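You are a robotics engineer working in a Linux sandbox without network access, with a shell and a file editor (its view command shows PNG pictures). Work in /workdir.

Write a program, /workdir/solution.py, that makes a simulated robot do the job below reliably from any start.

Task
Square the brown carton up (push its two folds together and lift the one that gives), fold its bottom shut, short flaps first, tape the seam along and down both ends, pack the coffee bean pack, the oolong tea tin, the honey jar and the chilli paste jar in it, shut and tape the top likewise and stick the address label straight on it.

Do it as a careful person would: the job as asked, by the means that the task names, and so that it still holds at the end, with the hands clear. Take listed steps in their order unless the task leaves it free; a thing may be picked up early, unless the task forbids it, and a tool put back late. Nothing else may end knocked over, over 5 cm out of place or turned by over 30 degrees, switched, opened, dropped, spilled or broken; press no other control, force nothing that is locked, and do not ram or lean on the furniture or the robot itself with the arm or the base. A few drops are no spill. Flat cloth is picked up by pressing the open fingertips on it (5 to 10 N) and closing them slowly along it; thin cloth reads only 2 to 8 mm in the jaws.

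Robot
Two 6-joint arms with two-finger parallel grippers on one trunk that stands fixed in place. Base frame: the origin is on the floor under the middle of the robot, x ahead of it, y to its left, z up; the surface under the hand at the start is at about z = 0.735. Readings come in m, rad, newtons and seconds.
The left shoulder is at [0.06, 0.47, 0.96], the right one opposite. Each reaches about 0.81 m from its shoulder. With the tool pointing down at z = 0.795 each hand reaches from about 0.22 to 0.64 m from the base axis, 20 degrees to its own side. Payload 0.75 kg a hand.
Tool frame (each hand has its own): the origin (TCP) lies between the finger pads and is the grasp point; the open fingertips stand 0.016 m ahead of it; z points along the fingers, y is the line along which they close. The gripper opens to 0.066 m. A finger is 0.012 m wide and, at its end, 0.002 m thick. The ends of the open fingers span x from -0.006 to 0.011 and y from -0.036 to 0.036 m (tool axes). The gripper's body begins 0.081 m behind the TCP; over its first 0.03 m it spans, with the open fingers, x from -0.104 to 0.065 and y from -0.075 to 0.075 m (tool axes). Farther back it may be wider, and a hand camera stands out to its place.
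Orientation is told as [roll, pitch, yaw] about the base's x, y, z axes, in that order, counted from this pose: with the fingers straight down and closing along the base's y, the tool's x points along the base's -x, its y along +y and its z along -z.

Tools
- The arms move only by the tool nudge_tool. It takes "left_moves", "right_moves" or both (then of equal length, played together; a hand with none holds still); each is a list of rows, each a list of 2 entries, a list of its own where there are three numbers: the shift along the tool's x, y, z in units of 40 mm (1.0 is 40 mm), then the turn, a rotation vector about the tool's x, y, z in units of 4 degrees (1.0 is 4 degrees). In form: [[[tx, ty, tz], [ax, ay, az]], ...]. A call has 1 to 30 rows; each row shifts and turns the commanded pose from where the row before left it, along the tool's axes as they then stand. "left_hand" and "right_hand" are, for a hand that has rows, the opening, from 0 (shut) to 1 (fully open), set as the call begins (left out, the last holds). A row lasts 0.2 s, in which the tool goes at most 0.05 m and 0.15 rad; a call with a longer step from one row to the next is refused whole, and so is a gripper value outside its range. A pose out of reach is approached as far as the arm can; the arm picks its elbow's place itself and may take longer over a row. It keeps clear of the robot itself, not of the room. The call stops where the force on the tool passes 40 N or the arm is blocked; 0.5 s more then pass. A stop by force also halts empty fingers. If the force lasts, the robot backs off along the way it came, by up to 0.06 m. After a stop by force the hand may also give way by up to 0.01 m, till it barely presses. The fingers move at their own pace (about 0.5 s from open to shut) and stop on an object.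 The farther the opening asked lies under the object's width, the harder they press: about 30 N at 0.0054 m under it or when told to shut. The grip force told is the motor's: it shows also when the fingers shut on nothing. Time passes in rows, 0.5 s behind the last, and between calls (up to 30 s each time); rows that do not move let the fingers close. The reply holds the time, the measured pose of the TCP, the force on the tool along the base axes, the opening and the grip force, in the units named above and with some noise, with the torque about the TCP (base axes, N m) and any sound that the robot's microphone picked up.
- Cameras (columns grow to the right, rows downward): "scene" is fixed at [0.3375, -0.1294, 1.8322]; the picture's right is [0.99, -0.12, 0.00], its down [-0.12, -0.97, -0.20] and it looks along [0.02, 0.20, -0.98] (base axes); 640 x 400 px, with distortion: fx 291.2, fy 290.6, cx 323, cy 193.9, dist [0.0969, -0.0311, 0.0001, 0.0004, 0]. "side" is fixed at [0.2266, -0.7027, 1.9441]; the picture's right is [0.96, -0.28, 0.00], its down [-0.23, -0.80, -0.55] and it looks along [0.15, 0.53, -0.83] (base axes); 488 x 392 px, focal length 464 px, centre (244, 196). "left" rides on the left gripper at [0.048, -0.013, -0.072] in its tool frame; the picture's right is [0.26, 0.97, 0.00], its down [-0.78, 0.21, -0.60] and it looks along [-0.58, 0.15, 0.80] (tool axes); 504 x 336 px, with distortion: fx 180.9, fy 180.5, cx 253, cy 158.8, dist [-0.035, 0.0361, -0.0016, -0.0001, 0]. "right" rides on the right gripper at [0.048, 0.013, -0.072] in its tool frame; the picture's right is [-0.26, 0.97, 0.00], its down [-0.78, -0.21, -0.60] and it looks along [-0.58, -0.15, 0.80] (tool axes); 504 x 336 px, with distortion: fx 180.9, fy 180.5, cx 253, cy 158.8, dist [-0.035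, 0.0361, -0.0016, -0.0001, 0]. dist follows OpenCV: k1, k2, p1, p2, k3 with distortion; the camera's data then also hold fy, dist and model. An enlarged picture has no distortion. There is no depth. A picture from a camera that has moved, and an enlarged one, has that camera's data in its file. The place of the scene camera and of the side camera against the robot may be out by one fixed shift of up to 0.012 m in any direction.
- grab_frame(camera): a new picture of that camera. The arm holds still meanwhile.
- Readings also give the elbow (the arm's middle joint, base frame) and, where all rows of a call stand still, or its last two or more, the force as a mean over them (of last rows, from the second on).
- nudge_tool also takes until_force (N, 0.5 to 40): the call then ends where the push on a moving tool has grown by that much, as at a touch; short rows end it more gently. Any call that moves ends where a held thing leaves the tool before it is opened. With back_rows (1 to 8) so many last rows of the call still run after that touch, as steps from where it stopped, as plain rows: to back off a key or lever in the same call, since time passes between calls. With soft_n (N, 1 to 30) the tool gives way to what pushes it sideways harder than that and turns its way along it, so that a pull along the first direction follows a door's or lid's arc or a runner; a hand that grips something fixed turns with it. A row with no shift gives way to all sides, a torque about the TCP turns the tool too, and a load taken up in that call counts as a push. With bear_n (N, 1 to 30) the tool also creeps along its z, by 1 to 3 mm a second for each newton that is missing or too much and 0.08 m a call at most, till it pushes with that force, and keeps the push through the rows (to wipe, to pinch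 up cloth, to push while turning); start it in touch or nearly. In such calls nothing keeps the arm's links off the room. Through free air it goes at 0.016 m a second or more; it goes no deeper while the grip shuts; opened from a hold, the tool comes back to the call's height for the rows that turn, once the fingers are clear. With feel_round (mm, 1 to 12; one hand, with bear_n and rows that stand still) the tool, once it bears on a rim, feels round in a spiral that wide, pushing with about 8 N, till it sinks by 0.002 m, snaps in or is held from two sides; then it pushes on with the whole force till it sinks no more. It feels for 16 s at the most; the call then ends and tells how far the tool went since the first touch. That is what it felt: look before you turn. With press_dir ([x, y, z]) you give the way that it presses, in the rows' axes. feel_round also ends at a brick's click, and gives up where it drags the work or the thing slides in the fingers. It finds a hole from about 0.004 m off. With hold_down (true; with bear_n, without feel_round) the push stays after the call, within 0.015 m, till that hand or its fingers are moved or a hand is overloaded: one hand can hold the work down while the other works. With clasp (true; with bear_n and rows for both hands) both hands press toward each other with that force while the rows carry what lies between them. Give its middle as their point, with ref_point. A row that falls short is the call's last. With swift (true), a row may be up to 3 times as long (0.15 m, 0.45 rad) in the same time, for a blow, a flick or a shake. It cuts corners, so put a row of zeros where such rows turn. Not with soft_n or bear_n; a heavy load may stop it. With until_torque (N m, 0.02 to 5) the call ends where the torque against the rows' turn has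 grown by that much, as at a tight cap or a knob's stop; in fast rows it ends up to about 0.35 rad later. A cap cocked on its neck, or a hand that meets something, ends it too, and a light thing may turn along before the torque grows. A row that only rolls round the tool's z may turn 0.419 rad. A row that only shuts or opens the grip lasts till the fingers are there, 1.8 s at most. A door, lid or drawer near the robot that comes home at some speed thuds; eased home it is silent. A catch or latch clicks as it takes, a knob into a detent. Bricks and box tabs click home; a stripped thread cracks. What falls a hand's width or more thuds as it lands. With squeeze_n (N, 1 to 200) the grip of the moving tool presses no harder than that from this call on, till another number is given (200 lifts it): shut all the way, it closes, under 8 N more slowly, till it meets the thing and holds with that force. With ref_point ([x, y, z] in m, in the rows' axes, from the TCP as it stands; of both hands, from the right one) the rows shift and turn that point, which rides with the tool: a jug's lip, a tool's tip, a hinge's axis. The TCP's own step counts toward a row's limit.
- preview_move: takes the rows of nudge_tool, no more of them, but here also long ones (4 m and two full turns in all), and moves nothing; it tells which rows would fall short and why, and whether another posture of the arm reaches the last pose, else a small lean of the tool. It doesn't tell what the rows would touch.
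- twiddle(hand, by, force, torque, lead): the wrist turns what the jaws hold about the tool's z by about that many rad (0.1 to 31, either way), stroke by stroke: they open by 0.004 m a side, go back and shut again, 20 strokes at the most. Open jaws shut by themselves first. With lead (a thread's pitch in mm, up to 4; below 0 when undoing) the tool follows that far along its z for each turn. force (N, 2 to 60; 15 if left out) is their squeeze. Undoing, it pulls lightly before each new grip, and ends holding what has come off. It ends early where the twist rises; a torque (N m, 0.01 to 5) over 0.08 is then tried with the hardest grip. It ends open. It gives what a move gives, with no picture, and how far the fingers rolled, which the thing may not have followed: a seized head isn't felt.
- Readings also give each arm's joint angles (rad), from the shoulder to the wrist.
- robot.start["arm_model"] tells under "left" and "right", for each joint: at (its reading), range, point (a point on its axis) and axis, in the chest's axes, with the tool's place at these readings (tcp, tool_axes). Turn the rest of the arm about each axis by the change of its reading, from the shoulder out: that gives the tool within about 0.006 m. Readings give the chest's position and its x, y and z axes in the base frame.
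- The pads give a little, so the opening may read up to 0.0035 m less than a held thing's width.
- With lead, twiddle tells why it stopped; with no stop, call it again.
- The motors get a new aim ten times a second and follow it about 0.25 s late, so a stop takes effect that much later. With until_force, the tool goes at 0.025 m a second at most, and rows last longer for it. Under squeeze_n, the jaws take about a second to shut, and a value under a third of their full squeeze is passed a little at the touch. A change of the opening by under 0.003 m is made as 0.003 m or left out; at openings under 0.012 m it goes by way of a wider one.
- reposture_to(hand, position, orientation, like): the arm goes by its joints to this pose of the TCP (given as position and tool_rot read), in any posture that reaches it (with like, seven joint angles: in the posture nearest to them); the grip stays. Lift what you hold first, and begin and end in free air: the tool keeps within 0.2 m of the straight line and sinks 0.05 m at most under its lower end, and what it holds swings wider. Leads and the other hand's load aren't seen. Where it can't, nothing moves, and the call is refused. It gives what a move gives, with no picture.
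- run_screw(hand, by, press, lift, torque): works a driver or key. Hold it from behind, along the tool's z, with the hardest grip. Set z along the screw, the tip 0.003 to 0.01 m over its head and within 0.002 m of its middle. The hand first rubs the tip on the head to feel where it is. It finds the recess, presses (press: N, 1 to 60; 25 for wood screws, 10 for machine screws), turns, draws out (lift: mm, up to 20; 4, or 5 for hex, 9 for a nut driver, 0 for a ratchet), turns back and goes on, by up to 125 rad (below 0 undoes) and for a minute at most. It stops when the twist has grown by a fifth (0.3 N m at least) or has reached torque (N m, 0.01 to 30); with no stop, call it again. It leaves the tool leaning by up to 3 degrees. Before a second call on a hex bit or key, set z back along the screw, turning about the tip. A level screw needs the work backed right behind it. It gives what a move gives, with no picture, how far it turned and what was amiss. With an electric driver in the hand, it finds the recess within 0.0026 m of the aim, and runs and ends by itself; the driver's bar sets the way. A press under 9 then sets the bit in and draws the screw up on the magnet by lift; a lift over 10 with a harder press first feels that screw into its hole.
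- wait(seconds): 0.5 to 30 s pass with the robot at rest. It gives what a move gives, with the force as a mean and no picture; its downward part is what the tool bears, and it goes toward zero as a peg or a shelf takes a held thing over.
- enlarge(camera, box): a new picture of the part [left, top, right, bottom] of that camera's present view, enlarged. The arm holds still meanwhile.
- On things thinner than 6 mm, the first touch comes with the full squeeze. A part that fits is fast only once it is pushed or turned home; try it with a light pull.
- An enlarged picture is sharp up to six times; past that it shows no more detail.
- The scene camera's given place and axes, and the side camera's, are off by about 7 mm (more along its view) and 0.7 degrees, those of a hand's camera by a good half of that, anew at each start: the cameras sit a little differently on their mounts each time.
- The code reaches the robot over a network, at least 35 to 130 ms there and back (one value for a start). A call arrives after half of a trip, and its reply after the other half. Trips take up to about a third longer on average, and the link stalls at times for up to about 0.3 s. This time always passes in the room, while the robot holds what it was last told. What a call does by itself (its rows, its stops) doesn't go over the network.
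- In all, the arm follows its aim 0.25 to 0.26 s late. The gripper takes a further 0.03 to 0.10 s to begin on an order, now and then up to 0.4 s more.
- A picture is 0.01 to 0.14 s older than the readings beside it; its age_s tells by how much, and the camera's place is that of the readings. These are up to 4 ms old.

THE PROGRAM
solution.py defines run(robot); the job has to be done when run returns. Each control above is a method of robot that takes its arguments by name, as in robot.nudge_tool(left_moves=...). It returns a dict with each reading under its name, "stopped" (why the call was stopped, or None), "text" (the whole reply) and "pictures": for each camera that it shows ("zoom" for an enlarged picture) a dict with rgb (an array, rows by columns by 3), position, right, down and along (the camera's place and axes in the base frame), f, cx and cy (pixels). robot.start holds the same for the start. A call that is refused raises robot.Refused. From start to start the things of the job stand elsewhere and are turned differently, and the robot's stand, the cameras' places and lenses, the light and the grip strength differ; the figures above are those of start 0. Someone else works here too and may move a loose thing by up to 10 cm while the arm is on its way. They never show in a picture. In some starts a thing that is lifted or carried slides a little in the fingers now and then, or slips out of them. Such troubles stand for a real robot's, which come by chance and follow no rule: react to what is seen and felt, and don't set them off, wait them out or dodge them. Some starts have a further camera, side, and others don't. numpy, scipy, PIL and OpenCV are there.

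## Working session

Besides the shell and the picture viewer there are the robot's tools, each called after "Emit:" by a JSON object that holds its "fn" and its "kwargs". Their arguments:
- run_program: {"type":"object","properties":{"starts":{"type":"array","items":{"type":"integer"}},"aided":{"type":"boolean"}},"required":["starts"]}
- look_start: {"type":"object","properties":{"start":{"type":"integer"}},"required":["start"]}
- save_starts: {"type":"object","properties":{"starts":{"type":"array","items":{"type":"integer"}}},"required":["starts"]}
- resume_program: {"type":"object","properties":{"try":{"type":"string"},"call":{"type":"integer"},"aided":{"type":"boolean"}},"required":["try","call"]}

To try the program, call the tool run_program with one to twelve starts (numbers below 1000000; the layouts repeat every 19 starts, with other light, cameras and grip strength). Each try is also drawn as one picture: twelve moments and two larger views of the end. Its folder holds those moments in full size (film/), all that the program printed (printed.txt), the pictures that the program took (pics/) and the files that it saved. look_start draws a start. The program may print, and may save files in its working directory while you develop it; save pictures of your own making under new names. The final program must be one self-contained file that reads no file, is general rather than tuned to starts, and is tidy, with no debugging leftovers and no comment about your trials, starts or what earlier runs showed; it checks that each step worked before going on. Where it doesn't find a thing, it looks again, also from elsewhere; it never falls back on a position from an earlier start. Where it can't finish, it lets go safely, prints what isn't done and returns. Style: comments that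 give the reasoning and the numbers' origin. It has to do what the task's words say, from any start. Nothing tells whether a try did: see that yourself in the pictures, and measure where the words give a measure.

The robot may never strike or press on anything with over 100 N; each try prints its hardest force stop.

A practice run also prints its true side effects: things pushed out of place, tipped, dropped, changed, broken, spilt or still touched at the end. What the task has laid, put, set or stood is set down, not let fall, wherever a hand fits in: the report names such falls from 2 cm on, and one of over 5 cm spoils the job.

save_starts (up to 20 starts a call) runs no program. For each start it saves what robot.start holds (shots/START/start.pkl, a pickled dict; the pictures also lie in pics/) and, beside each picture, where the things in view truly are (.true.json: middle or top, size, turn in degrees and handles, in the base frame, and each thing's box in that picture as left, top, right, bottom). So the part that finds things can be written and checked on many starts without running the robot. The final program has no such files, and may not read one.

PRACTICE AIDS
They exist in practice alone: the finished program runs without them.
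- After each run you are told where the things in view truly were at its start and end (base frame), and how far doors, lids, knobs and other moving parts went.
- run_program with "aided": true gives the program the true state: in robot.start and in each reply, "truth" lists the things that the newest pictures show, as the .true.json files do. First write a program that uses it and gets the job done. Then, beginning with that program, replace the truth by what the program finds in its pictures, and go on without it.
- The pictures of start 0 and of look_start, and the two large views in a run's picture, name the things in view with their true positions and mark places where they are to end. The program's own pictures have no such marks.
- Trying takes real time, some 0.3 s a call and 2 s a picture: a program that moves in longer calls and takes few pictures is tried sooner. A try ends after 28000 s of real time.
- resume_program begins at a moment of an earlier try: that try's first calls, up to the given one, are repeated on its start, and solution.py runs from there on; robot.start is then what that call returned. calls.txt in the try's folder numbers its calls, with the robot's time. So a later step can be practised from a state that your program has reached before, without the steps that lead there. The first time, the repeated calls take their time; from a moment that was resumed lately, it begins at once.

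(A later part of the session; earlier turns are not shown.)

```bash
cd /workdir; cat src/c3_eyes.py src/c4_carton.py src/c5_eyes.py; cat build.py dry e1.py L; ls x | head -100
```

```text
# -------------------------------------------------------------------- things

LONG, WIDE, HALF_HIGH, CARD, FLAP = 0.1118, 0.0768, 0.051, 0.0035, 0.076
FLAT = vec(0.1255, 0.186, 0.005)
ROLLER, ROLLER_RADIUS = vec(0.1055, -0.0612, 0), 0.012
GUN_HALF = 0.029
HUB = circle(Z * GUN_HALF, 0.0365)
HANDLE = block(vec(-0.125, -0.026, 0), vec(0.065, 0.0095, 0.019))
LABEL, LABEL_HEIGHT = vec(0.057, 0.038, 0), 0.81
TRAY = vec(0.093, 0.093, 0.007)
TRAY_FLOOR = TABLE + 0.005
GOODS = {"coffee bean pack": (0.052, 0.036, 0.078, -0.088), "chilli paste jar": (0.052, 0.052, 0.05, -0.041),
         "honey jar": (0.048, 0.048, 0.062, 0.012), "oolong tea tin": (0.05, 0.05, 0.072, 0.073)}


class Colours:
    """Evidence (-1 to 1) for each material in a picture. The tints count from the table's wood, which takes out the
    camera's colour cast; the card is 0.10 less warm than the wood, white and grey 0.27 less warm and 0.3 less yellow."""

    def __init__(self, rgb, wood):
        self.light, self.warm, self.yellow = (tint - own for tint, own in zip(tints(rgb), wood))
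        self.clipped = rgb[..., 0] > 250
        self.grey = np.minimum(ramp(-self.warm, 0.1, 0.2), ramp(-self.yellow, 0.1, 0.22))
        self.red = ramp(self.warm - self.yellow, 0.2, 0.6)
        self.white = np.minimum(self.grey, ramp(blur(rgb.min(-1), 0.8) / min(np.exp(wood[0] + 0.5), 255), 0.6, 0.9))
        self.black = np.minimum(self.grey, ramp(-self.light, 0.3, 0.7))
        card = np.minimum(ramp(-self.warm, 0.01, 0.09), ramp(-np.abs(self.yellow), -0.16, -0.08))
        self.card = np.float32(np.where((self.grey > 0) | self.clipped & (card > -0.5), 0, card))


def wood_tints(plan):
    light, warm, yellow = (tint[plan.shown] for tint in tints(plan.rgb))
    brown = (np.abs(warm - 0.28) < 0.17) & (np.abs(yellow - 0.3) < 0.15)
    return np.median(light[brown]), np.percentile(warm[brown], 65), np.median(yellow[brown])


def outline_step(plan, outline, outward, width=0.0015):
    """A score for shifts and turns of an outline: the mean step in colour across it."""
    log = np.log(blur(plan.rgb, 0.8) + 8)

    def score(pose):
        outer, inner = (sampled(log, plan.pixels(placed(pose, outline + outward * side))) for side in (width, -width))
        return np.sqrt(np.linalg.norm(outer - inner, axis=1)).mean()
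    return score


def find_flat(views, wood, near, reach):
    plan = Plan(views, vec(*near[:2], TABLE + FLAT[2]), reach)
    card = Colours(plan.rgb, wood).card
    _, pose = plan.find(card, box_pattern(*FLAT[:2], 0.02), 245, range(-42, 43, 6))
    solid = block(0, FLAT)
    change, score = search(lambda c: total(card, plan.cover([placed(nudged(pose, c), solid)])), (0.006, 0.006, 0.05))
    known = total(np.abs(card), plan.cover([placed(nudged(pose, change), solid)]))
    return score / max(known, 8000), nudged(pose, change)


def find_gun(views, wood, near, reach):
    plan = Plan(views, vec(*near[:2], TABLE + 2 * GUN_HALF), reach)
    seen = Colours(plan.rgb, wood)
    _, (at, _) = plan.find(seen.red, disc_pattern(0.037, 0.014), 52)
    roller = np.r_[circle(ROLLER + Z * GUN_HALF, ROLLER_RADIUS), circle(ROLLER - Z * GUN_HALF, ROLLER_RADIUS)]

    def score(pose):
        return total(seen.red, plan.cover([placed(pose, HUB), placed(pose, HANDLE)])) + total(seen.black, plan.cover([placed(pose, roller)]))

    pose = max(((at - Z * GUN_HALF, rot_z(yaw * DEG)) for yaw in range(-180, 180, 4)), key=score)
    change, best = search(lambda c: score(nudged(pose, c)), (0.002, 0.002, 0.04), 8, 40)
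    return best / 7500, nudged(pose, change)


def find_label(views, wood, near, reach, height=LABEL_HEIGHT):
    plan = Plan(views, vec(*near[:2], height), reach)
    white = cv2.morphologyEx(Colours(plan.rgb, wood).white, cv2.MORPH_CLOSE, np.ones((9, 9), np.uint8))
    score, pose = plan.find(white, box_pattern(*LABEL[:2]), 85, range(-90, 90, 10))
    change, _ = search(lambda c: total(white, plan.cover([placed(nudged(pose, c), block(0, LABEL))])), (0.002, 0.002, 0.08), 8, 40)
    return score / 2, nudged(pose, change)


def find_good(views, wood, near, reach, name):
    width, length, height = GOODS[name][:3]
    plan = Plan(views, vec(*near[:2], TRAY_FLOOR + height), reach)
    seen = Colours(plan.rgb, wood)
    if width == length:
        rough = blur(np.abs(seen.light - blur(seen.light, 2)), 1)
        # The metal lid is pale or brown by what it mirrors, but keeps yellowness - 0.6 warmth between 0.24 and 0.3.
        gold = np.min([ramp(-np.abs(seen.yellow - 0.6 * seen.warm - 0.29), -0.17, -0.08),
                       ramp(-np.abs(seen.warm - 0.04), -0.3, -0.2), ramp(-rough, -0.06, -0.03)], axis=0)
        lid = {"chilli paste jar": seen.red, "honey jar": seen.black, "oolong tea tin": gold}[name]
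        score, pose = plan.find(lid, disc_pattern(width / 2), 36)
        ring = circle(0, 1, 72)
        step = outline_step(plan, ring * width / 2, ring)
        inside = np.r_[ring * (width / 2 - 0.006), ring[::2] * width / 4]
        pose = max((nudged(pose, (x / 1000, y / 1000, 0)) for x, y in product(range(-15, 16), repeat=2)),
                   key=lambda p: step(p) - 3 * sampled(rough, plan.pixels(placed(p, inside))).mean())
    else:
        ink = cv2.morphologyEx(seen.light, cv2.MORPH_BLACKHAT, np.ones((7, 7), np.uint8))
        plain = np.minimum(ramp(-ink, -0.2, 0), ramp(-np.abs(seen.warm) - 0.4 * np.abs(seen.yellow - 0.1), -0.25, -0.1))

        def word(u, v):
            line = (np.abs(u) < 0.0215) & (np.abs(v) < 0.0045)
            return 1.6 * against((np.abs(u) < 0.023) & (np.abs(np.abs(v) - 0.0105) < 0.005), line) + 0.6 * line / line.sum()

        score, pose = plan.find(plain, word, 32, range(0, 180, 3))
    return score / 2, shifted(pose, -Z * height)


def find_tray(views, wood, near, goods):
    plan = Plan(views, vec(*near[:2], TABLE + 2 * TRAY[2]), (0.25, 0.25))
    seen = Colours(plan.rgb, wood)
    wicker = ramp(blur(np.abs(seen.light - blur(seen.light, 2)), 2), 0.01, 0.06) * (seen.grey < 0) * (1 - plan.cover(goods))
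    return shifted(plan.find(wicker, box_pattern(*TRAY[:2]), 150, range(0, 90, 3))[1], -Z * TRAY[2])


def find_leaflet(table, wood):
    """The foot of the leaflet that leans behind the things: the longest near edge of the largest white patch."""
    white = grown(Colours(table.rgb, wood).grey > 0, 3) & (table.rgb.max(-1) > 110) & (table.grid[..., 0] > 0.56)
    patches = cv2.findContours(np.uint8(white), cv2.RETR_EXTERNAL, cv2.CHAIN_APPROX_SIMPLE)[0]
    patch = max(patches, key=cv2.contourArea, default=None)
    if patch is None or cv2.contourArea(patch) < 8000:
        return None
    corners = np.array([table.grid[row, col] for col, row in cv2.approxPolyDP(cv2.convexHull(patch), 6, True)[:, 0]])
    a, b = max(zip(corners, np.roll(corners, 1, 0)), key=lambda edge: abs(edge[0][1] - edge[1][1]) - 3 * (edge[0][0] + edge[1][0]) / 2)
    return (a + b) / 2, rot_z(wrap(heading(b - a) - np.pi / 2, np.pi))


def find_corner(table, wood):
    """The table's near left corner, where the wood begins beside the darker, redder floor."""
    seen = Colours(table.rgb, wood)
    top = (np.abs(seen.yellow) < 0.12) & (np.abs(seen.warm) < 0.15) & (seen.light > -0.6) & table.shown
    row = np.argmax(top[:, np.abs(table.grid[0, :, 1] - 0.1) < 0.4].mean(1) > 0.5)
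    return table.grid[row, np.nonzero(top[row + 10:row + 200].mean(0) > 0.3)[0].max(initial=0)]


# -------------------------------------------------------------------- carton
# The carton's frame lies in the middle of the hinges of the long flaps that are worked on: z out of that end, y along
# the seam, to the left. A flap is named by the axis that points out of its wall; its angle (degrees) counts inward.

OUTS = (X, -X, Y, -Y)


def hinge(out):
    return out * vec(WIDE, LONG, 0) - Z * 0.005 * abs(out[1])      # the short flaps' hinges lie 5 mm lower


def on_flap(out, angle, r, off=0.005):
    """The point r from a flap's hinge and `off` out of its middle plane."""
    c, s = np.cos(angle * DEG), np.sin(angle * DEG)
    return hinge(out) + (Z * c - out * s) * r + (Z * s + out * c) * off


def with_flap(out, angle, pose):
    """A pose that has turned with a flap by the angle."""
    turn = rot(np.cross(out, Z) * angle * DEG)
    return hinge(out) + turn @ (pose[0] - hinge(out)), turn @ pose[1]


class Carton(NamedTuple):
    top: tuple                  # the pose of its frame
    skew: float = 0             # by how many degrees the short walls lean, their +x ends to the right
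    upper: tuple = (0,) * 4     # the flaps' angles at that end, in the order of OUTS
    lower: tuple = (0,) * 4     # and at the other end

    def panels(self):
        """The four walls, the upper flaps and the lower ones: (pose in the carton's frame, half sizes) of each."""
        walls, upper, lower = [], [], []
        lean, mirror = rot_z(-self.skew * DEG), np.diag([1, 1, -1])
        for out, up, low in zip(OUTS, self.upper, self.lower):
            foot, axes = (lean @ out * WIDE, np.eye(3)) if out[0] else (out * LONG, lean)
            half = np.abs(out) * CARD / 2 + (Y * LONG if out[0] else X * WIDE)
            high = HALF_HIGH + hinge(out)[2]
            walls.append(((foot - Z * HALF_HIGH, axes), half + Z * high))
            for flaps, angle, end in ((upper, up, np.eye(3)), (lower, low, mirror)):
                turned = end @ axes @ rot(np.cross(out, Z) * angle * DEG) @ end
                centre = foot - Z * HALF_HIGH + end @ Z * high + turned @ end @ Z * FLAP / 2
                flaps.append(((centre, turned), half - 0.002 * (half > CARD) + Z * FLAP / 2))
        return walls + upper + lower

    def boxes(self):
        return [(compose(self.top, pose), half, 0) for pose, half in self.panels()]

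    def left_fold(self):
        """Of a lying carton: the frame on the table in the middle of its lower left edge."""
        at = place(self.top, vec(0, 0.111 + 0.075 * np.sin(self.skew * DEG), -HALF_HIGH))
        return vec(*at[:2], TABLE), rot_z(heading(self.top[1][:, 1]) - np.pi / 2)


def lying_at(fold, skew):
    """The frame and skew of a carton that lies with its lower left edge there."""
    at = vec(-HALF_HIGH, -0.111 - 0.075 * np.sin(skew * DEG), CARD / 2 + WIDE * np.cos(skew * DEG))
    return {"top": compose(fold, (at, rot_y(-np.pi / 2))), "skew": skew}


class Eyes:
    """Finds the things, keeps their last poses and enters them into the room."""

    FINDERS = {"carton": find_flat, "gun": find_gun, "label": find_label,
               **{name: partial(find_good, name=name) for name in GOODS}}
    BOXES = {"carton": [(0 * Z, FLAT)],
             "gun": [(0 * Z, vec(0.054, 0.054, GUN_HALF), 0.054), (vec(-0.125, -0.026, 0), vec(0.065, 0.01, 0.02)),
                     (vec(0.085, -0.045, 0), vec(0.033, 0.028, GUN_HALF), 0.02), (vec(-0.05, -0.005, -0.026), vec(0.022, 0.027, 0.003))],
             "label": [(vec(0.026, 0, -0.0375), vec(0.059, 0.06, 0.0375)), (0 * Z, LABEL)],
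             **{name: [(Z * size[2] / 2, vec(*size[:3]) / 2, size[0] / 2 * (size[0] == size[1]))] for name, size in GOODS.items()}}

    def __init__(self, rig):
        self.rig, self.room, self.cameras = rig, rig.room, Cameras(rig)
        self.at, self.wood, self.corner, self.carton = {}, None, None, None

    def expect(self, **changes):
        """Notes what a step should have made of the carton."""
        self.carton = self.carton._replace(**changes)
        self.room.things["carton"] = self.carton.boxes()
        return self.carton.top

    def enter(self, name, pose):
        self.at[name] = pose
        self.room.put(name, pose, *self.BOXES[name])
        if name == "carton":
            self.carton = Carton(**lying_at(compose(pose, (Y * FLAT[1] - Z * FLAT[2], np.eye(3))), 88))
        return pose

    def take_stock(self):
        """Finds all things. Returns the plan of the table and, for its pixels, the heights of the level faces."""
        views = self.cameras.survey()
        table = Plan(views, vec(0.52, 0.12, TABLE), (0.36, 0.8))
        self.wood = wood_tints(Plan(views, vec(0.48, 0.1, TABLE), (0.17, 0.5)))
        self.corner = find_corner(table, self.wood)
        # The end of a wooden wall abuts on the table's left side, from 0.29 m behind that corner.
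        self.room.put("wall", (self.corner, np.eye(3)), (vec(0.48, 0.25, 0.5), vec(0.2, 0.255, 1)))
        for name, finder in self.FINDERS.items():
            # Gun and label are sought where the right hand reaches, the goods where the left does.
            y = {"carton": 0.1, "gun": -0.25, "label": -0.25}.get(name, 0.45)
            score, pose = finder(views, self.wood, vec(0.47, y), (0.26, 0.45 if name == "carton" else 0.32))
            P('   STOCK', name, round(score, 2), pose[0], round(heading(pose[1][:, 0]) / DEG, 1))  # DEV
            if score < 0.35:
                raise Trouble(f"the {name} is not in sight")
            self.enter(name, pose)
        tray = find_tray(views, self.wood, np.mean([self.at[name][0] for name in GOODS], axis=0), self.room.corners(*GOODS))
        self.room.put("tray", tray, (0 * Z, TRAY, 0.015))
        foot = find_leaflet(table, self.wood)
        if foot:
            self.room.put("leaflet", (foot[0], foot[1] @ rot_y(27 * DEG)), (vec(0.02, 0, 0.15), vec(0.02, 0.22, 0.15)))

        def hidden(*names):
            return grown(table.cover(self.room.corners(*names)), 4)

        seen, flat = Colours(table.rgb, self.wood), self.at["carton"]
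        wood = grown(grown((np.abs(seen.yellow) < 0.15) & (np.abs(seen.warm) < 0.2) & (seen.light > -0.7) & table.shown, 10), -10)
        heights = np.where(wood & ~hidden("tray", "leaflet", *self.FINDERS) & (table.grid[..., 0] > self.corner[0] + 0.005), TABLE, np.nan)
        # The flat carton's upper side rises from 7 mm at its left fold to 12 mm over the 0.15 m of its narrow wall.
        rise = np.clip((FLAT[1] - (table.grid - flat[0]) @ flat[1][:, 1]) / 0.15, 0, 1)
        for face, covered, z in ((self.room.corners("carton"), hidden("gun", *GOODS), TABLE + 0.007 + 0.0052 * rise),
                                 ([placed(tray, block(0, vec(0.078, 0.078, 0)))], hidden(*GOODS), TRAY_FLOOR),
                                 ([placed(self.at["label"], block(0, LABEL))], hidden(), LABEL_HEIGHT)):
            heights = np.where(grown(table.cover(face), -3) & ~covered, z, heights)
        return table, heights

    def find(self, name):
        """Finds a thing anew, as far round its last place as someone may have moved it."""
        near = self.at[name][0]
        reach = {"carton": 0.3, "gun": 0.24}.get(name, 0.17)
        score, pose = self.FINDERS[name]([self.cameras.zoom(near, reach)], self.wood, near, (reach, reach + 0.05))
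        P('   LOOK', name, round(score, 2), pose[0], round(heading(pose[1][:, 0]) / DEG, 1), 'moved', np.round((pose[0] - near) * 1000))  # DEV
        return score, pose
#!/usr/bin/env python3
"""build.py            -> final solution.py (no DEV lines)
   build.py exp.py     -> x/full.py (sources+devtools) and solution.py = experiment importing it"""
import sys,glob,re
src=''.join(open(f).read() for f in sorted(glob.glob('/workdir/src/*.py')))
open('/workdir/x/full.py','w').write(src+'\n'+open('/workdir/x/devtools.py').read())
if len(sys.argv)>1:
    if sys.argv[1]!='-': open('/workdir/solution.py','w').write("import sys; sys.path.insert(0,'/workdir/x')\nfrom full import *\n"+open(sys.argv[1]).read())
else:
    open('/workdir/solution.py','w').write(''.join(l for l in src.splitlines(True) if not l.rstrip().endswith('# DEV')))
#!/bin/bash
# dry START... : kinematic dry run of solution.py; logs in /tmp/dry/START/log.txt
one() { mkdir -p /tmp/dry/$1; cd /tmp/dry/$1; rm -f *; DRY=1 OMP_NUM_THREADS=1 python3 -c "
import runpy,sys,time; sys.path.insert(0,'/workdir/x'); import full
t=time.time(); f=full.Fake($1); runpy.run_path('/workdir/solution.py')['run'](f)
low=[' '.join(l.split()[1:]) for l in open('log.txt') if 'CHOICE' in l and ' 1.0 ' not in l]
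print('layout $1 sim %d s cpu %d s'%(f.rows*.2,time.time()-t),'; '.join(l.split(' (')[0] for l in low))" 2>&1 | tail -${T:-4} | cut -c1-${C:-400}; }
export -f one; printf '%s\n' "$@" | xargs -P2 -I{} bash -c 'one {}'
def run(robot):
    job=new_job(robot); go(job,None,os.environ.get('LAST'))
#!/bin/bash
# L [cols] [width] : show log of the newest run and montage its snaps to v/m.png
d=${D:-$(ls -d /workdir/runs/* | tail -1)}; echo $d; grep -E "${G:-.}" $d/log.txt | tail -${N:-60} | cut -c1-${C:-210}; tail -4 $d/printed.txt | cut -c1-300
rm -f /workdir/v/m.png; ls $d/s[0-9]*.png >/dev/null 2>&1 && python3 /workdir/mont.py /workdir/v/m.png ${1:-3} ${2:-480} $d/s[0-9]*.png
__pycache__
cache
cal1.py
cal2.py
cal2r.py
cal2w.py
cal3.py
cal4.py
cal5.py
cal6.py
cal7.py
cal_0.pkl
cal_11.pkl
cal_12.pkl
cal_14.pkl
cal_17.pkl
cal_18.pkl
cal_2.pkl
cal_28.pkl
cal_4.pkl
cal_6.pkl
cal_8.pkl
cal_9.pkl
design.py
dev.py
devtools.py
e_clasp.py
e_gun.py
e_hold.py
e_long1.py
e_long2.py
e_long3.py
e_long4.py
e_long5.py
e_long6.py
e_long7.py
e_overbend.py
e_short.py
e_square.py
e_square2.py
e_stand.py
e_t1.py
e_tape1.py
e_tape2.py
e_tape3.py
e_tape4.py
fit16.pkl
fit7.pkl
fr.py
fr2.py
fr3.py
full.py
k1.py
k10.py
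k11.py
k12.py
k13.py
k14.py
k15.py
k2.py
k3.py
k4.py
k5.py
k6.py
k7.py
k8.py
k9.py
lay
lib0.py
loc0.pkl
loc16.pkl
loc7.pkl
locr7.pkl
locw16.pkl
locw7.pkl
maps.py
off0.pkl
off16.pkl
off7.pkl
plot.py
rect.py
src_090
t1.py
t2.py
```

```bash
cd /workdir; cat x/devtools.py; sed -n 262,297p src/d_steps.py
```

```text
# appended after the sources in dev builds
import pickle,json,os,time,sys,glob,copy,traceback
np.set_printoptions(precision=4,suppress=True,linewidth=190)
_LOG=None
QUIET=[True]
DRY=bool(os.environ.get('DRY'))
def P(*a):
    global _LOG
    if _LOG is None: _LOG=open('log.txt','a')
    print(*a,file=_LOG,flush=True)
def log_move(rig,hands,tag=None):
    r=rig.reading
    extra=[l for l in r['text'].split('\n') if not l.startswith(('time','left_','right_','chest','left joints','right joints','stops so far')) and l]
    if tag: extra.append(tag)
    if QUIET[0] and not extra: return
    if extra and all(e.startswith('heard') for e in extra) and QUIET[0]: P(f'   #{rig.robot.n}',*extra); return
    for h in hands:
        (p,R),(gp,gR)=rig.pose(h),rig.goal(h)
        P(f"#{rig.robot.n} t={r['time']} {h[0]} {np.round(gp,3)} e{np.round((p-gp)*1000).astype(int)} r{np.round(rotvec(R@gR.T)/DEG,1)} F{rig.force(h)} w{r[h+'_width']} {r[h+'_finger_force']} q{np.round(rig.joints(h),2)}")
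    if extra: P('   !!',[f.name for f in traceback.extract_stack()[:-1] if f.name in Job.__dict__ or f.name in('travel','swing','settle')][-3:],extra)
def log_choice(what,best): P('   CHOICE',what,round(best[0],2),best[1] and np.round(best[1][0],3) if isinstance(best[1] and best[1][0],float) else str(best[1] and best[1][0]).replace('np.float64',''))
FRAME=[0,0,0]
def mine(t):
    t=dict(t); R=rot_z(FRAME[0]*DEG); f=lambda p:[round(float(v),4) for v in R@vec(*p)+vec(FRAME[1],FRAME[2],0)]
    for k in('centre','pivot','top'):
        if k in t: t[k]=f(t[k])
    if 'handles' in t: t['handles']=[f(p) for p in t['handles']]
    if 'yaw' in t: t['yaw']=round(t['yaw']+FRAME[0],1)
    return t
class Counted:
    def __init__(s,robot,n=0): s._r=robot; s.n=n; s.start=robot.start; s.Refused=robot.Refused; s.truth={}; s._t(robot.start)
    def _t(s,r):
        if r.get('truth'): s.truth={t['name'].replace('brown carton ',''):mine(t) for t in r['truth']}
    def __getattr__(s,k):
        f=getattr(s._r,k)
        def g(**kw):
            r=f(**kw); s.n+=1; s._t(r); return r
        return g
def truths(start):
    tr={}
    for f in glob.glob(f'/workdir/shots/{start%19}/pics/*.true.json')+glob.glob(f'/workdir/shots/{start%19+19}/pics/*.true.json'):
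        d=json.load(open(f))
        for t in (d if isinstance(d,list) else d.get('things',d)): tr[t['name']]=t
    return {n:mine(t) for n,t in tr.items()}
def true_pose(T,name):
    "pose in my conventions of gun, label, flat carton, goods"
    t=T.get({'gun':'red tape gun','label':'address label','carton':'brown carton'}.get(name,name))
    if not t: return None
    c=vec(*t['centre']); R=rot_z((t['yaw']+(90 if name in('label','carton') else 0))*DEG)
    if name=='gun': return c-R@vec(-.036,-.0095,0),R
    if name=='carton': return vec(*(c+R@vec(0,-.075,0))[:2],TABLE+FLAT[2]),R
    return (c,R) if name=='label' else (c-Z*GOODS[name][2]/2,R)
def true_carton(T,guess):
    "the true carton in the frame nearest to the guess, and which flaps were listed"
    th=next((T[n]['now'] if n!='back wall' else 180-T[n]['now'] for n in('left wall','right wall','back wall') if n in T),90-guess.skew)*DEG
    up=vec(np.cos(th),0,np.sin(th))*WIDE
    loc={'brown carton':-up,'back wall':up,'left wall':-X*LONG,'right wall':X*LONG}
    for e,s in(('bottom',-1),('top',1)):
        for n,p in(('front',Y*s*.051-up),('back',Y*s*.051+up),('left',vec(-LONG,s*.046,0)),('right',vec(LONG,s*.046,0))): loc[f'{n} {e} flap']=p
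    names=[n for n in loc if n in T]
    A=np.array([loc[n] for n in names]);B=np.array([T[n]['pivot' if 'flap' in n else 'centre'] for n in names])
    if len(A)<3 or np.linalg.svd(A-A.mean(0))[1][1]<.02: return None,None
    R=Rotation.align_vectors(B-B.mean(0),A-A.mean(0))[0].as_matrix(); c=B.mean(0)-R@A.mean(0)
    axes=min((np.c_[np.cross(R[:,0]*a,R[:,1]*b),R[:,0]*a,R[:,1]*b] for a in(1,-1) for b in(1,-1)),key=lambda m:norm(rotvec(m.T@guess.top[1])))
    d=axes.T@R@up; ang=[list(guess.upper),list(guess.lower)]; known=np.zeros((2,4),bool)
    for n in names:
        if 'flap' in n:
            p=axes.T@R@loc[n]; e=int(p[2]<0); i=(0 if p[0]>0 else 1) if n[0] in 'fb' else (2 if p[1]>0 else 3); ang[e][i]=round(T[n]['now'],1); known[e,i]=True
    return Carton((c+axes[:,2]*HALF_HIGH,axes),np.arctan2(-d[1]*np.sign(d[0]),abs(d[0]))/DEG,tuple(ang[0]),tuple(ang[1])),known
def show(c):
    z=c.top[1][:,2]
    return f"{np.round(c.top[0],3)} yaw {heading(c.top[1][:,1])/DEG-90:.1f} tilt {np.arccos(np.clip(z[2],-1,1))/DEG:.0f} skew {c.skew:.0f} up {np.round(c.upper).astype(int)} low {np.round(c.lower).astype(int)}"
def gunpose(rig,grasp,hand='right'):
    "grasp (tool in gun frame) refitted from the truth"
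    g=rig.robot.truth.get('red tape gun')
    if not g: P('   (no gun truth)'); return grasp
    tool=rig.pose(hand)
    def mk(x): return grasp[0]+vec(x[0],0,x[1]),rot_y(x[2])@grasp[1]@rot(vec(x[3],0,x[4]))
    def res(x):
        G=compose(tool,invert(mk(x)))
        return np.r_[place(G,vec(-.036,-.0095,0))-g['centre'],place(G,vec(-.128,-.026,0))-g['handles'][0],x[:2]*.2,x[3:]*.01]
    f=least_squares(res,np.zeros(5)); out=mk(f.x); z=out[1][:,2]
    P('   GUN phi',round(np.arctan2(z[0],-z[2])/DEG,1),'at',out[0],'wobble',np.round(f.x[3:]/DEG,1),'res',np.round(f.fun[:6]*1000),'w',rig.width(hand))
    return out
def pack_view(v):
    v=copy.copy(v); v.rgb=cv2.imencode('.jpg',v.rgb,[cv2.IMWRITE_JPEG_QUALITY,96,cv2.IMWRITE_JPEG_SAMPLING_FACTOR,cv2.IMWRITE_JPEG_SAMPLING_FACTOR_444])[1]; return v
def records(path):
    out=[]
    with open(path+'/rec.pkl','rb') as f:
        while True:
            try: out.append(pickle.load(f))
            except EOFError: return out
def unpack(r):
    v=copy.copy(r['view']); v.rgb=cv2.imdecode(v.rgb,1); return v
class Recording:
    "mix-in: notes, records and checkpoints"
    step=''
    def record(s,kind,name,view,**more):
        rig=s.rig; T=rig.robot.truth; true,known=true_carton(T,s.carton) if T else (None,None)
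        r=dict(kind=kind,name=name,step=s.step,n=rig.robot.n,view=pack_view(view),T=T,guess=s.carton,true=true,known=known,at=dict(s.at),wood=s.wood,
               tools={h:rig.pose(h) for h in HANDS},q={h:rig.joints(h)+rig.arms[h].offset for h in HANDS},w={h:rig.width(h) for h in HANDS},load=len(rig.arms['right'].load),**more)
        with open('rec.pkl','ab') as f: pickle.dump(r,f)
        return r
    def carton_view(s): return s.cameras.zoom(place(s.carton.top,-Z*.04),.24)
    def note(s,tag):
        if DRY: return
        rig=s.rig; r=s.record('note',tag,s.carton_view()); t=f"   > #{rig.robot.n} {tag}: "+(show(r['true']) if r['true'] else '?')
        if tag.startswith('label') and 'address label' in r['T']: l=r['T']['address label']; t+=f" label {l['centre']} {l['yaw']} {l['tilt']} {l['foot_top_z']}"
        if s.step in [n.split()[0] for n in GOODS]: t+=str([(l['centre'],l['yaw'],l['tilt']) for n,l in r['T'].items() if n.startswith(s.step)])
        P(t,*[np.round(rig.miss(h)*1000).astype(int) for h in HANDS],[rig.width(h) for h in HANDS])
    def stage(s,name):
        if DRY: return
        job=s.job; rb=s.rig.robot; s.rig.robot=None
        pickle.dump((job,rb.n,list(FRAME)),open(f'ck_{name}.pkl','wb')); s.rig.robot=rb; P('CK',name,rb.n,'t',s.rig.reading['time'])
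class DevEyes(Recording,Eyes):
    "carton and held gun from the truth, the rest by sight"
    def carton_truth(s,r):
        true=r['true']
        if true is None:
            T=dict(r['T'])
            for cam in('side','scene'): s.rig.robot.grab_frame(camera=cam); T.update(s.rig.robot.truth)
            true=true_carton(T,s.carton)[0]
        return true
    def level(s,c):
        yaw=heading(c.top[1][:,1])-np.pi/2
        return c._replace(top=(c.top[0],rot_z(yaw)@(np.eye(3) if c.top[1][2,2]>.7 else rot_y(-np.pi/2))))
    def look(s,name):
        if DRY: return s.carton.top if name=='carton' else s.at[name]
        if name=='carton' and s.carton.skew<80:
            true=s.carton_truth(s.record('look',name,s.carton_view())); d=(true.top[0]-s.carton.top[0])*1000
            P('   CARTON',show(true),'off',np.round(d).astype(int)); s.carton=s.level(true); return s.expect()
        near=s.at[name][0]; reach={"carton":0.3,"gun":0.24}.get(name,0.17); v=s.cameras.zoom(near,reach); r=s.record('look',name,v)
        score,pose=s.FINDERS[name]([v],s.wood,near,(reach,reach+.05)); t=true_pose(r['T'],name)
        err=t and np.round(np.r_[(pose[0]-t[0])[:2]*1000,wrap(heading(pose[1][:,0])-heading(t[1][:,0]),np.pi)/DEG],1)
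        P('   LOOK',name,round(score,2),pose[0],'moved',np.round((pose[0]-near)*1000),'err',err)
        if t and norm(err[:2])>5: pose=t; P('   !! sight is off; truth taken')
        s.enter(name,pose); return s.carton.top if name=='carton' else pose
    def moved(s,name):
        if DRY: return False
        if name=='carton':
            r=s.record('moved',name,s.carton_view()); true=s.carton_truth(r); d=apart(true.top,s.carton.top)
        else:
            r=s.record('moved',name,s.cameras.zoom(s.at[name][0],.24 if name=='gun' else .17)); T=dict(r['T'])
            T.update(s.record('hand',name,s.cameras.from_hand('left' if name in GOODS else 'right')[0])['T']); t=true_pose(T,name)
            d=(norm((t[0]-s.at[name][0])[:2]),0) if t else (0,0)
        if d[0]>.012 or d[1]>.12: P('   !! MOVED',name,np.round(d,3)); return True
    def gun_in_hand(s,grasp):
        if DRY: return GUN_GRASP[0],rot_y(-float(os.environ.get('PHI',27))*DEG)@GUN_GRASP[1]
        v=s.cameras.from_hand('right')[0]; out=gunpose(s.rig,grasp); s.record('gun','gun',v,grasp=out,before=grasp); return out
def fit_frame(eyes):
    eyes.rig.robot.grab_frame(camera='scene'); T=eyes.rig.robot.truth
    pairs=[(true_pose(T,n)[0][:2],p[0][:2]) for n,p in eyes.at.items() if true_pose(T,n)]; a,b=map(np.array,zip(*pairs))
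    f=least_squares(lambda x:(a@rot_z(x[0]*DEG)[:2,:2].T+x[1:]-b).ravel()*1000,np.zeros(3),loss='soft_l1'); FRAME[:]=f.x; P('FRAME',f.x,'res',np.round(f.fun))
def new_job(robot,kind=DevEyes,cache=True):
    if DRY:
        rig=Rig(Counted(robot)); eyes=kind(rig); job=eyes.job=Job(rig,eyes)
        rig.room.things,eyes.at,eyes.corner,eyes.carton=pickle.load(open(f'/workdir/x/lay/{robot.number%19}.pkl','rb')); job.park(*HANDS); return job
    rig=Rig(Counted(robot)); eyes=kind(rig); job=eyes.job=Job(rig,eyes); c=eyes.cameras
    f='/workdir/x/cache/%s.pkl'%'_'.join('%.4f'%v for v in c.given.pose[0])
    if cache and os.path.exists(f):
        c.scene_error,c.mount_error,arms=pickle.load(open(f,'rb'))
        for h in HANDS: rig.arms[h].offset,rig.arms[h].base=arms[h]
        rig.room.put("all", BASE, (vec(0.6, 0, 0.78), vec(0.6, 1, 0.05)), (vec(0.8, 0, 0.87), vec(0.17, 0.8, 0.17)),(vec(0.8, 0.8, 1), vec(0.31, 0.29, 1)))
        job.park(*HANDS); rig.room.remove('all'); eyes.take_stock()
    else:
        job.get_ready()
        out=(c.scene_error,c.mount_error,{h:(rig.arms[h].offset,rig.arms[h].base) for h in HANDS})
        try: pickle.dump(out,open(f,'wb'))
        except OSError: pickle.dump(out,open('cache_'+os.path.basename(f),'wb'))
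    if robot.start.get('truth'): fit_frame(eyes)
    eyes.stage('ready'); return job
def resume(robot,run,name,kind=None):
    job,n,FRAME[:]=pickle.load(open(f'/workdir/runs/{run}/ck_{name}.pkl','rb'))
    job.rig.robot=Counted(robot,n); Fake.rig=job.rig
    if kind: job.eyes.__class__=kind
    return job
def go(job,first=None,last=None):
    steps=job.steps(); names=[n for n,_ in steps]
    for name,step in steps[names.index(first) if first else 0:names.index(last)+1 if last else None]:
        job.eyes.step=name; P('STEP',name)
        try: step()
        except Trouble as e:
            P('TROUBLE',name,e); job.eyes.note('trouble')
            if DRY: print('TROUBLE',name,e)
            return False
        job.eyes.stage(name)
    job.eyes.note('end'); return True
class Fake:
    "kinematic stand-in for dry runs of experiments"
    Refused=type('Refused',(Exception,),{})
    def __init__(s,start):
        s.number=start; s.start=pickle.load(open(f'/workdir/shots/{start%19}/start.pkl','rb')); s.start.pop('truth',0)
        s.r=dict(s.start); s.r['text']=''; s.r['stopped']=None; s.rows=0
    def _go(s,**kw):
        for h in HANDS:
            s.r[h+'_joint angles']=np.insert(Fake.rig.arms[h].goal,2,0); s.r[h+'_position']=forward(h,Fake.rig.arms[h].goal)[0]
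            if h+'_hand' in kw: s.r[h+'_width']=kw[h+'_hand']*MAX_OPENING
        s.rows+=max(len(kw.get('left_moves',[])),len(kw.get('right_moves',[])))+3
        return dict(s.r)
    nudge_tool=reposture_to=wait=_go
_init=Rig.__init__
def _init2(s,*a): _init(s,*a); Fake.rig=s
Rig.__init__=_init2
_track=Arm.track
def _track2(s,poses,start):
    out=_track(s,poses,start)
    if out is None and sys._getframe(1).f_code.co_name=='move':
        for i,p in enumerate(poses):
            q=s.solve(p,start)
            if q is None or slack(q)<.04 or np.abs(q-start).max()>.7: P('TRACK FAIL',s.hand,i,len(poses),p[0],'z',p[1][:,2],'q',q,'from',start); break
            start=q
    return out
Arm.track=_track2
_choose=Rig.choose
def explain(s,options,routes_of,what,skip,opening):
    best=None; reach={}
    for o in options:
        routes=routes_of(o); sk=tuple(skip)+tuple(routes); ms={h:s.merit(h,r,sk,opening) for h,r in routes.items()}; m=min(v[0] for v in ms.values())
        m-=.01*sum(not postures(h,p) for h,r in routes.items() for p in r)
        if best is None or m>best[0]: best=m,o,routes,ms,sk
    m,o,routes,ms,sk=best; out=f'WHY {what} {m:.2f} {o}'.replace('np.float64','')
    for hand,(mm,tr) in ms.items():
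        if tr is None: out+=f' | {hand} no track '+str([round(max(map(slack,postures(hand,p)),default=-9),2) for p in routes[hand]])
        elif mm<1:
            B=np.array([s.arms[hand].balls(q,s.width(hand) if opening is None else opening) for q in tr]); g={n:s.room.gaps(B,[k for k in s.room.things if k!=n]) for n in s.room.things if n not in sk}
            k=int(np.argmin([slack(q) for q in tr]))
            out+=f' | {hand} slack {slack(tr[k]):.2f} @{k}/{len(tr)} '+(str(np.round(tr[k],1)) if slack(tr[k])<.2 else '')+' '.join(f'{n[:6]} {v.min()*1000:.0f}@{v.min(1).argmin()} b{v.min(0).argmin()}' for n,v in g.items() if v.min()<.012)
    P(out)
    if DRY: print(out)
def _choose2(s,options,routes_of,what,skip=(),opening=None,least=0.0):
    try: out=_choose(s,options,routes_of,what,skip,opening,least)
    except Trouble:
        if not least: explain(s,options,routes_of,what,skip,opening)
        raise
    if os.environ.get('WHY') and os.environ['WHY'] in what: explain(s,[out[0]],routes_of,what,skip,opening)
    return out
Rig.choose=_choose2
        self.play(routes, 2, step=0.015)
        rig.room.remove("gun")
        self.grasp = GUN_GRASP
        self.feel_gun()

    def feel_gun(self):
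        self.grasp = self.eyes.gun_in_hand(self.grasp)
        self.rig.arms["right"].load = balls_at(invert(self.grasp), GUN_BALLS)

    def return_gun(self):
        rig = self.rig
        droop = np.arctan2(self.grasp[1][0, 2], -self.grasp[1][2, 2])
        nose = vec(ROLLER[0] + ROLLER_RADIUS, 0, -0.029)

        def down(angle):
            at = nose + rot_y(angle) @ (self.grasp[0] * vec(1, 1, 0) + Z * GUN_GRASP[0][2] - nose)
            return compose(self.gun_place, (at, GUN_GRASP[1]))

        rig.enter([0], lambda _: {"right": [shifted(down(droop), Z * 0.04)] * 2}, "put the tape gun back")
        rig.settle("right", rounds=3)
        rig.move({"right": [down(droop * t) for t in (1, 0.75, 0.5, 0.25, 0.05)]}, step=0.01)
        rig.move({"right": shifted(down(0), -Z * 0.002)}, step=0.004)
        rig.grip({"right": 0.045})
        rig.arms["right"].load = NO_BALLS
        rig.move({"right": shifted(rig.goal("right"), Z * 0.1)})
        self.eyes.enter("gun", self.gun_place)

    def strip(self):
        rig, top = self.rig, self.eyes.look("carton")
        wall = -(LONG + CARD / 2 + ROLLER_RADIUS)

        def gun(s, z, lean):
            u = -Z * np.cos(lean * DEG) - Y * np.sin(lean * DEG)
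            return compose(top, compose(posed(np.c_[u, np.cross(u, X), -X], ROLLER, vec(0, s, z + CARD)), self.grasp))

        def up_the_wall(lean):
```

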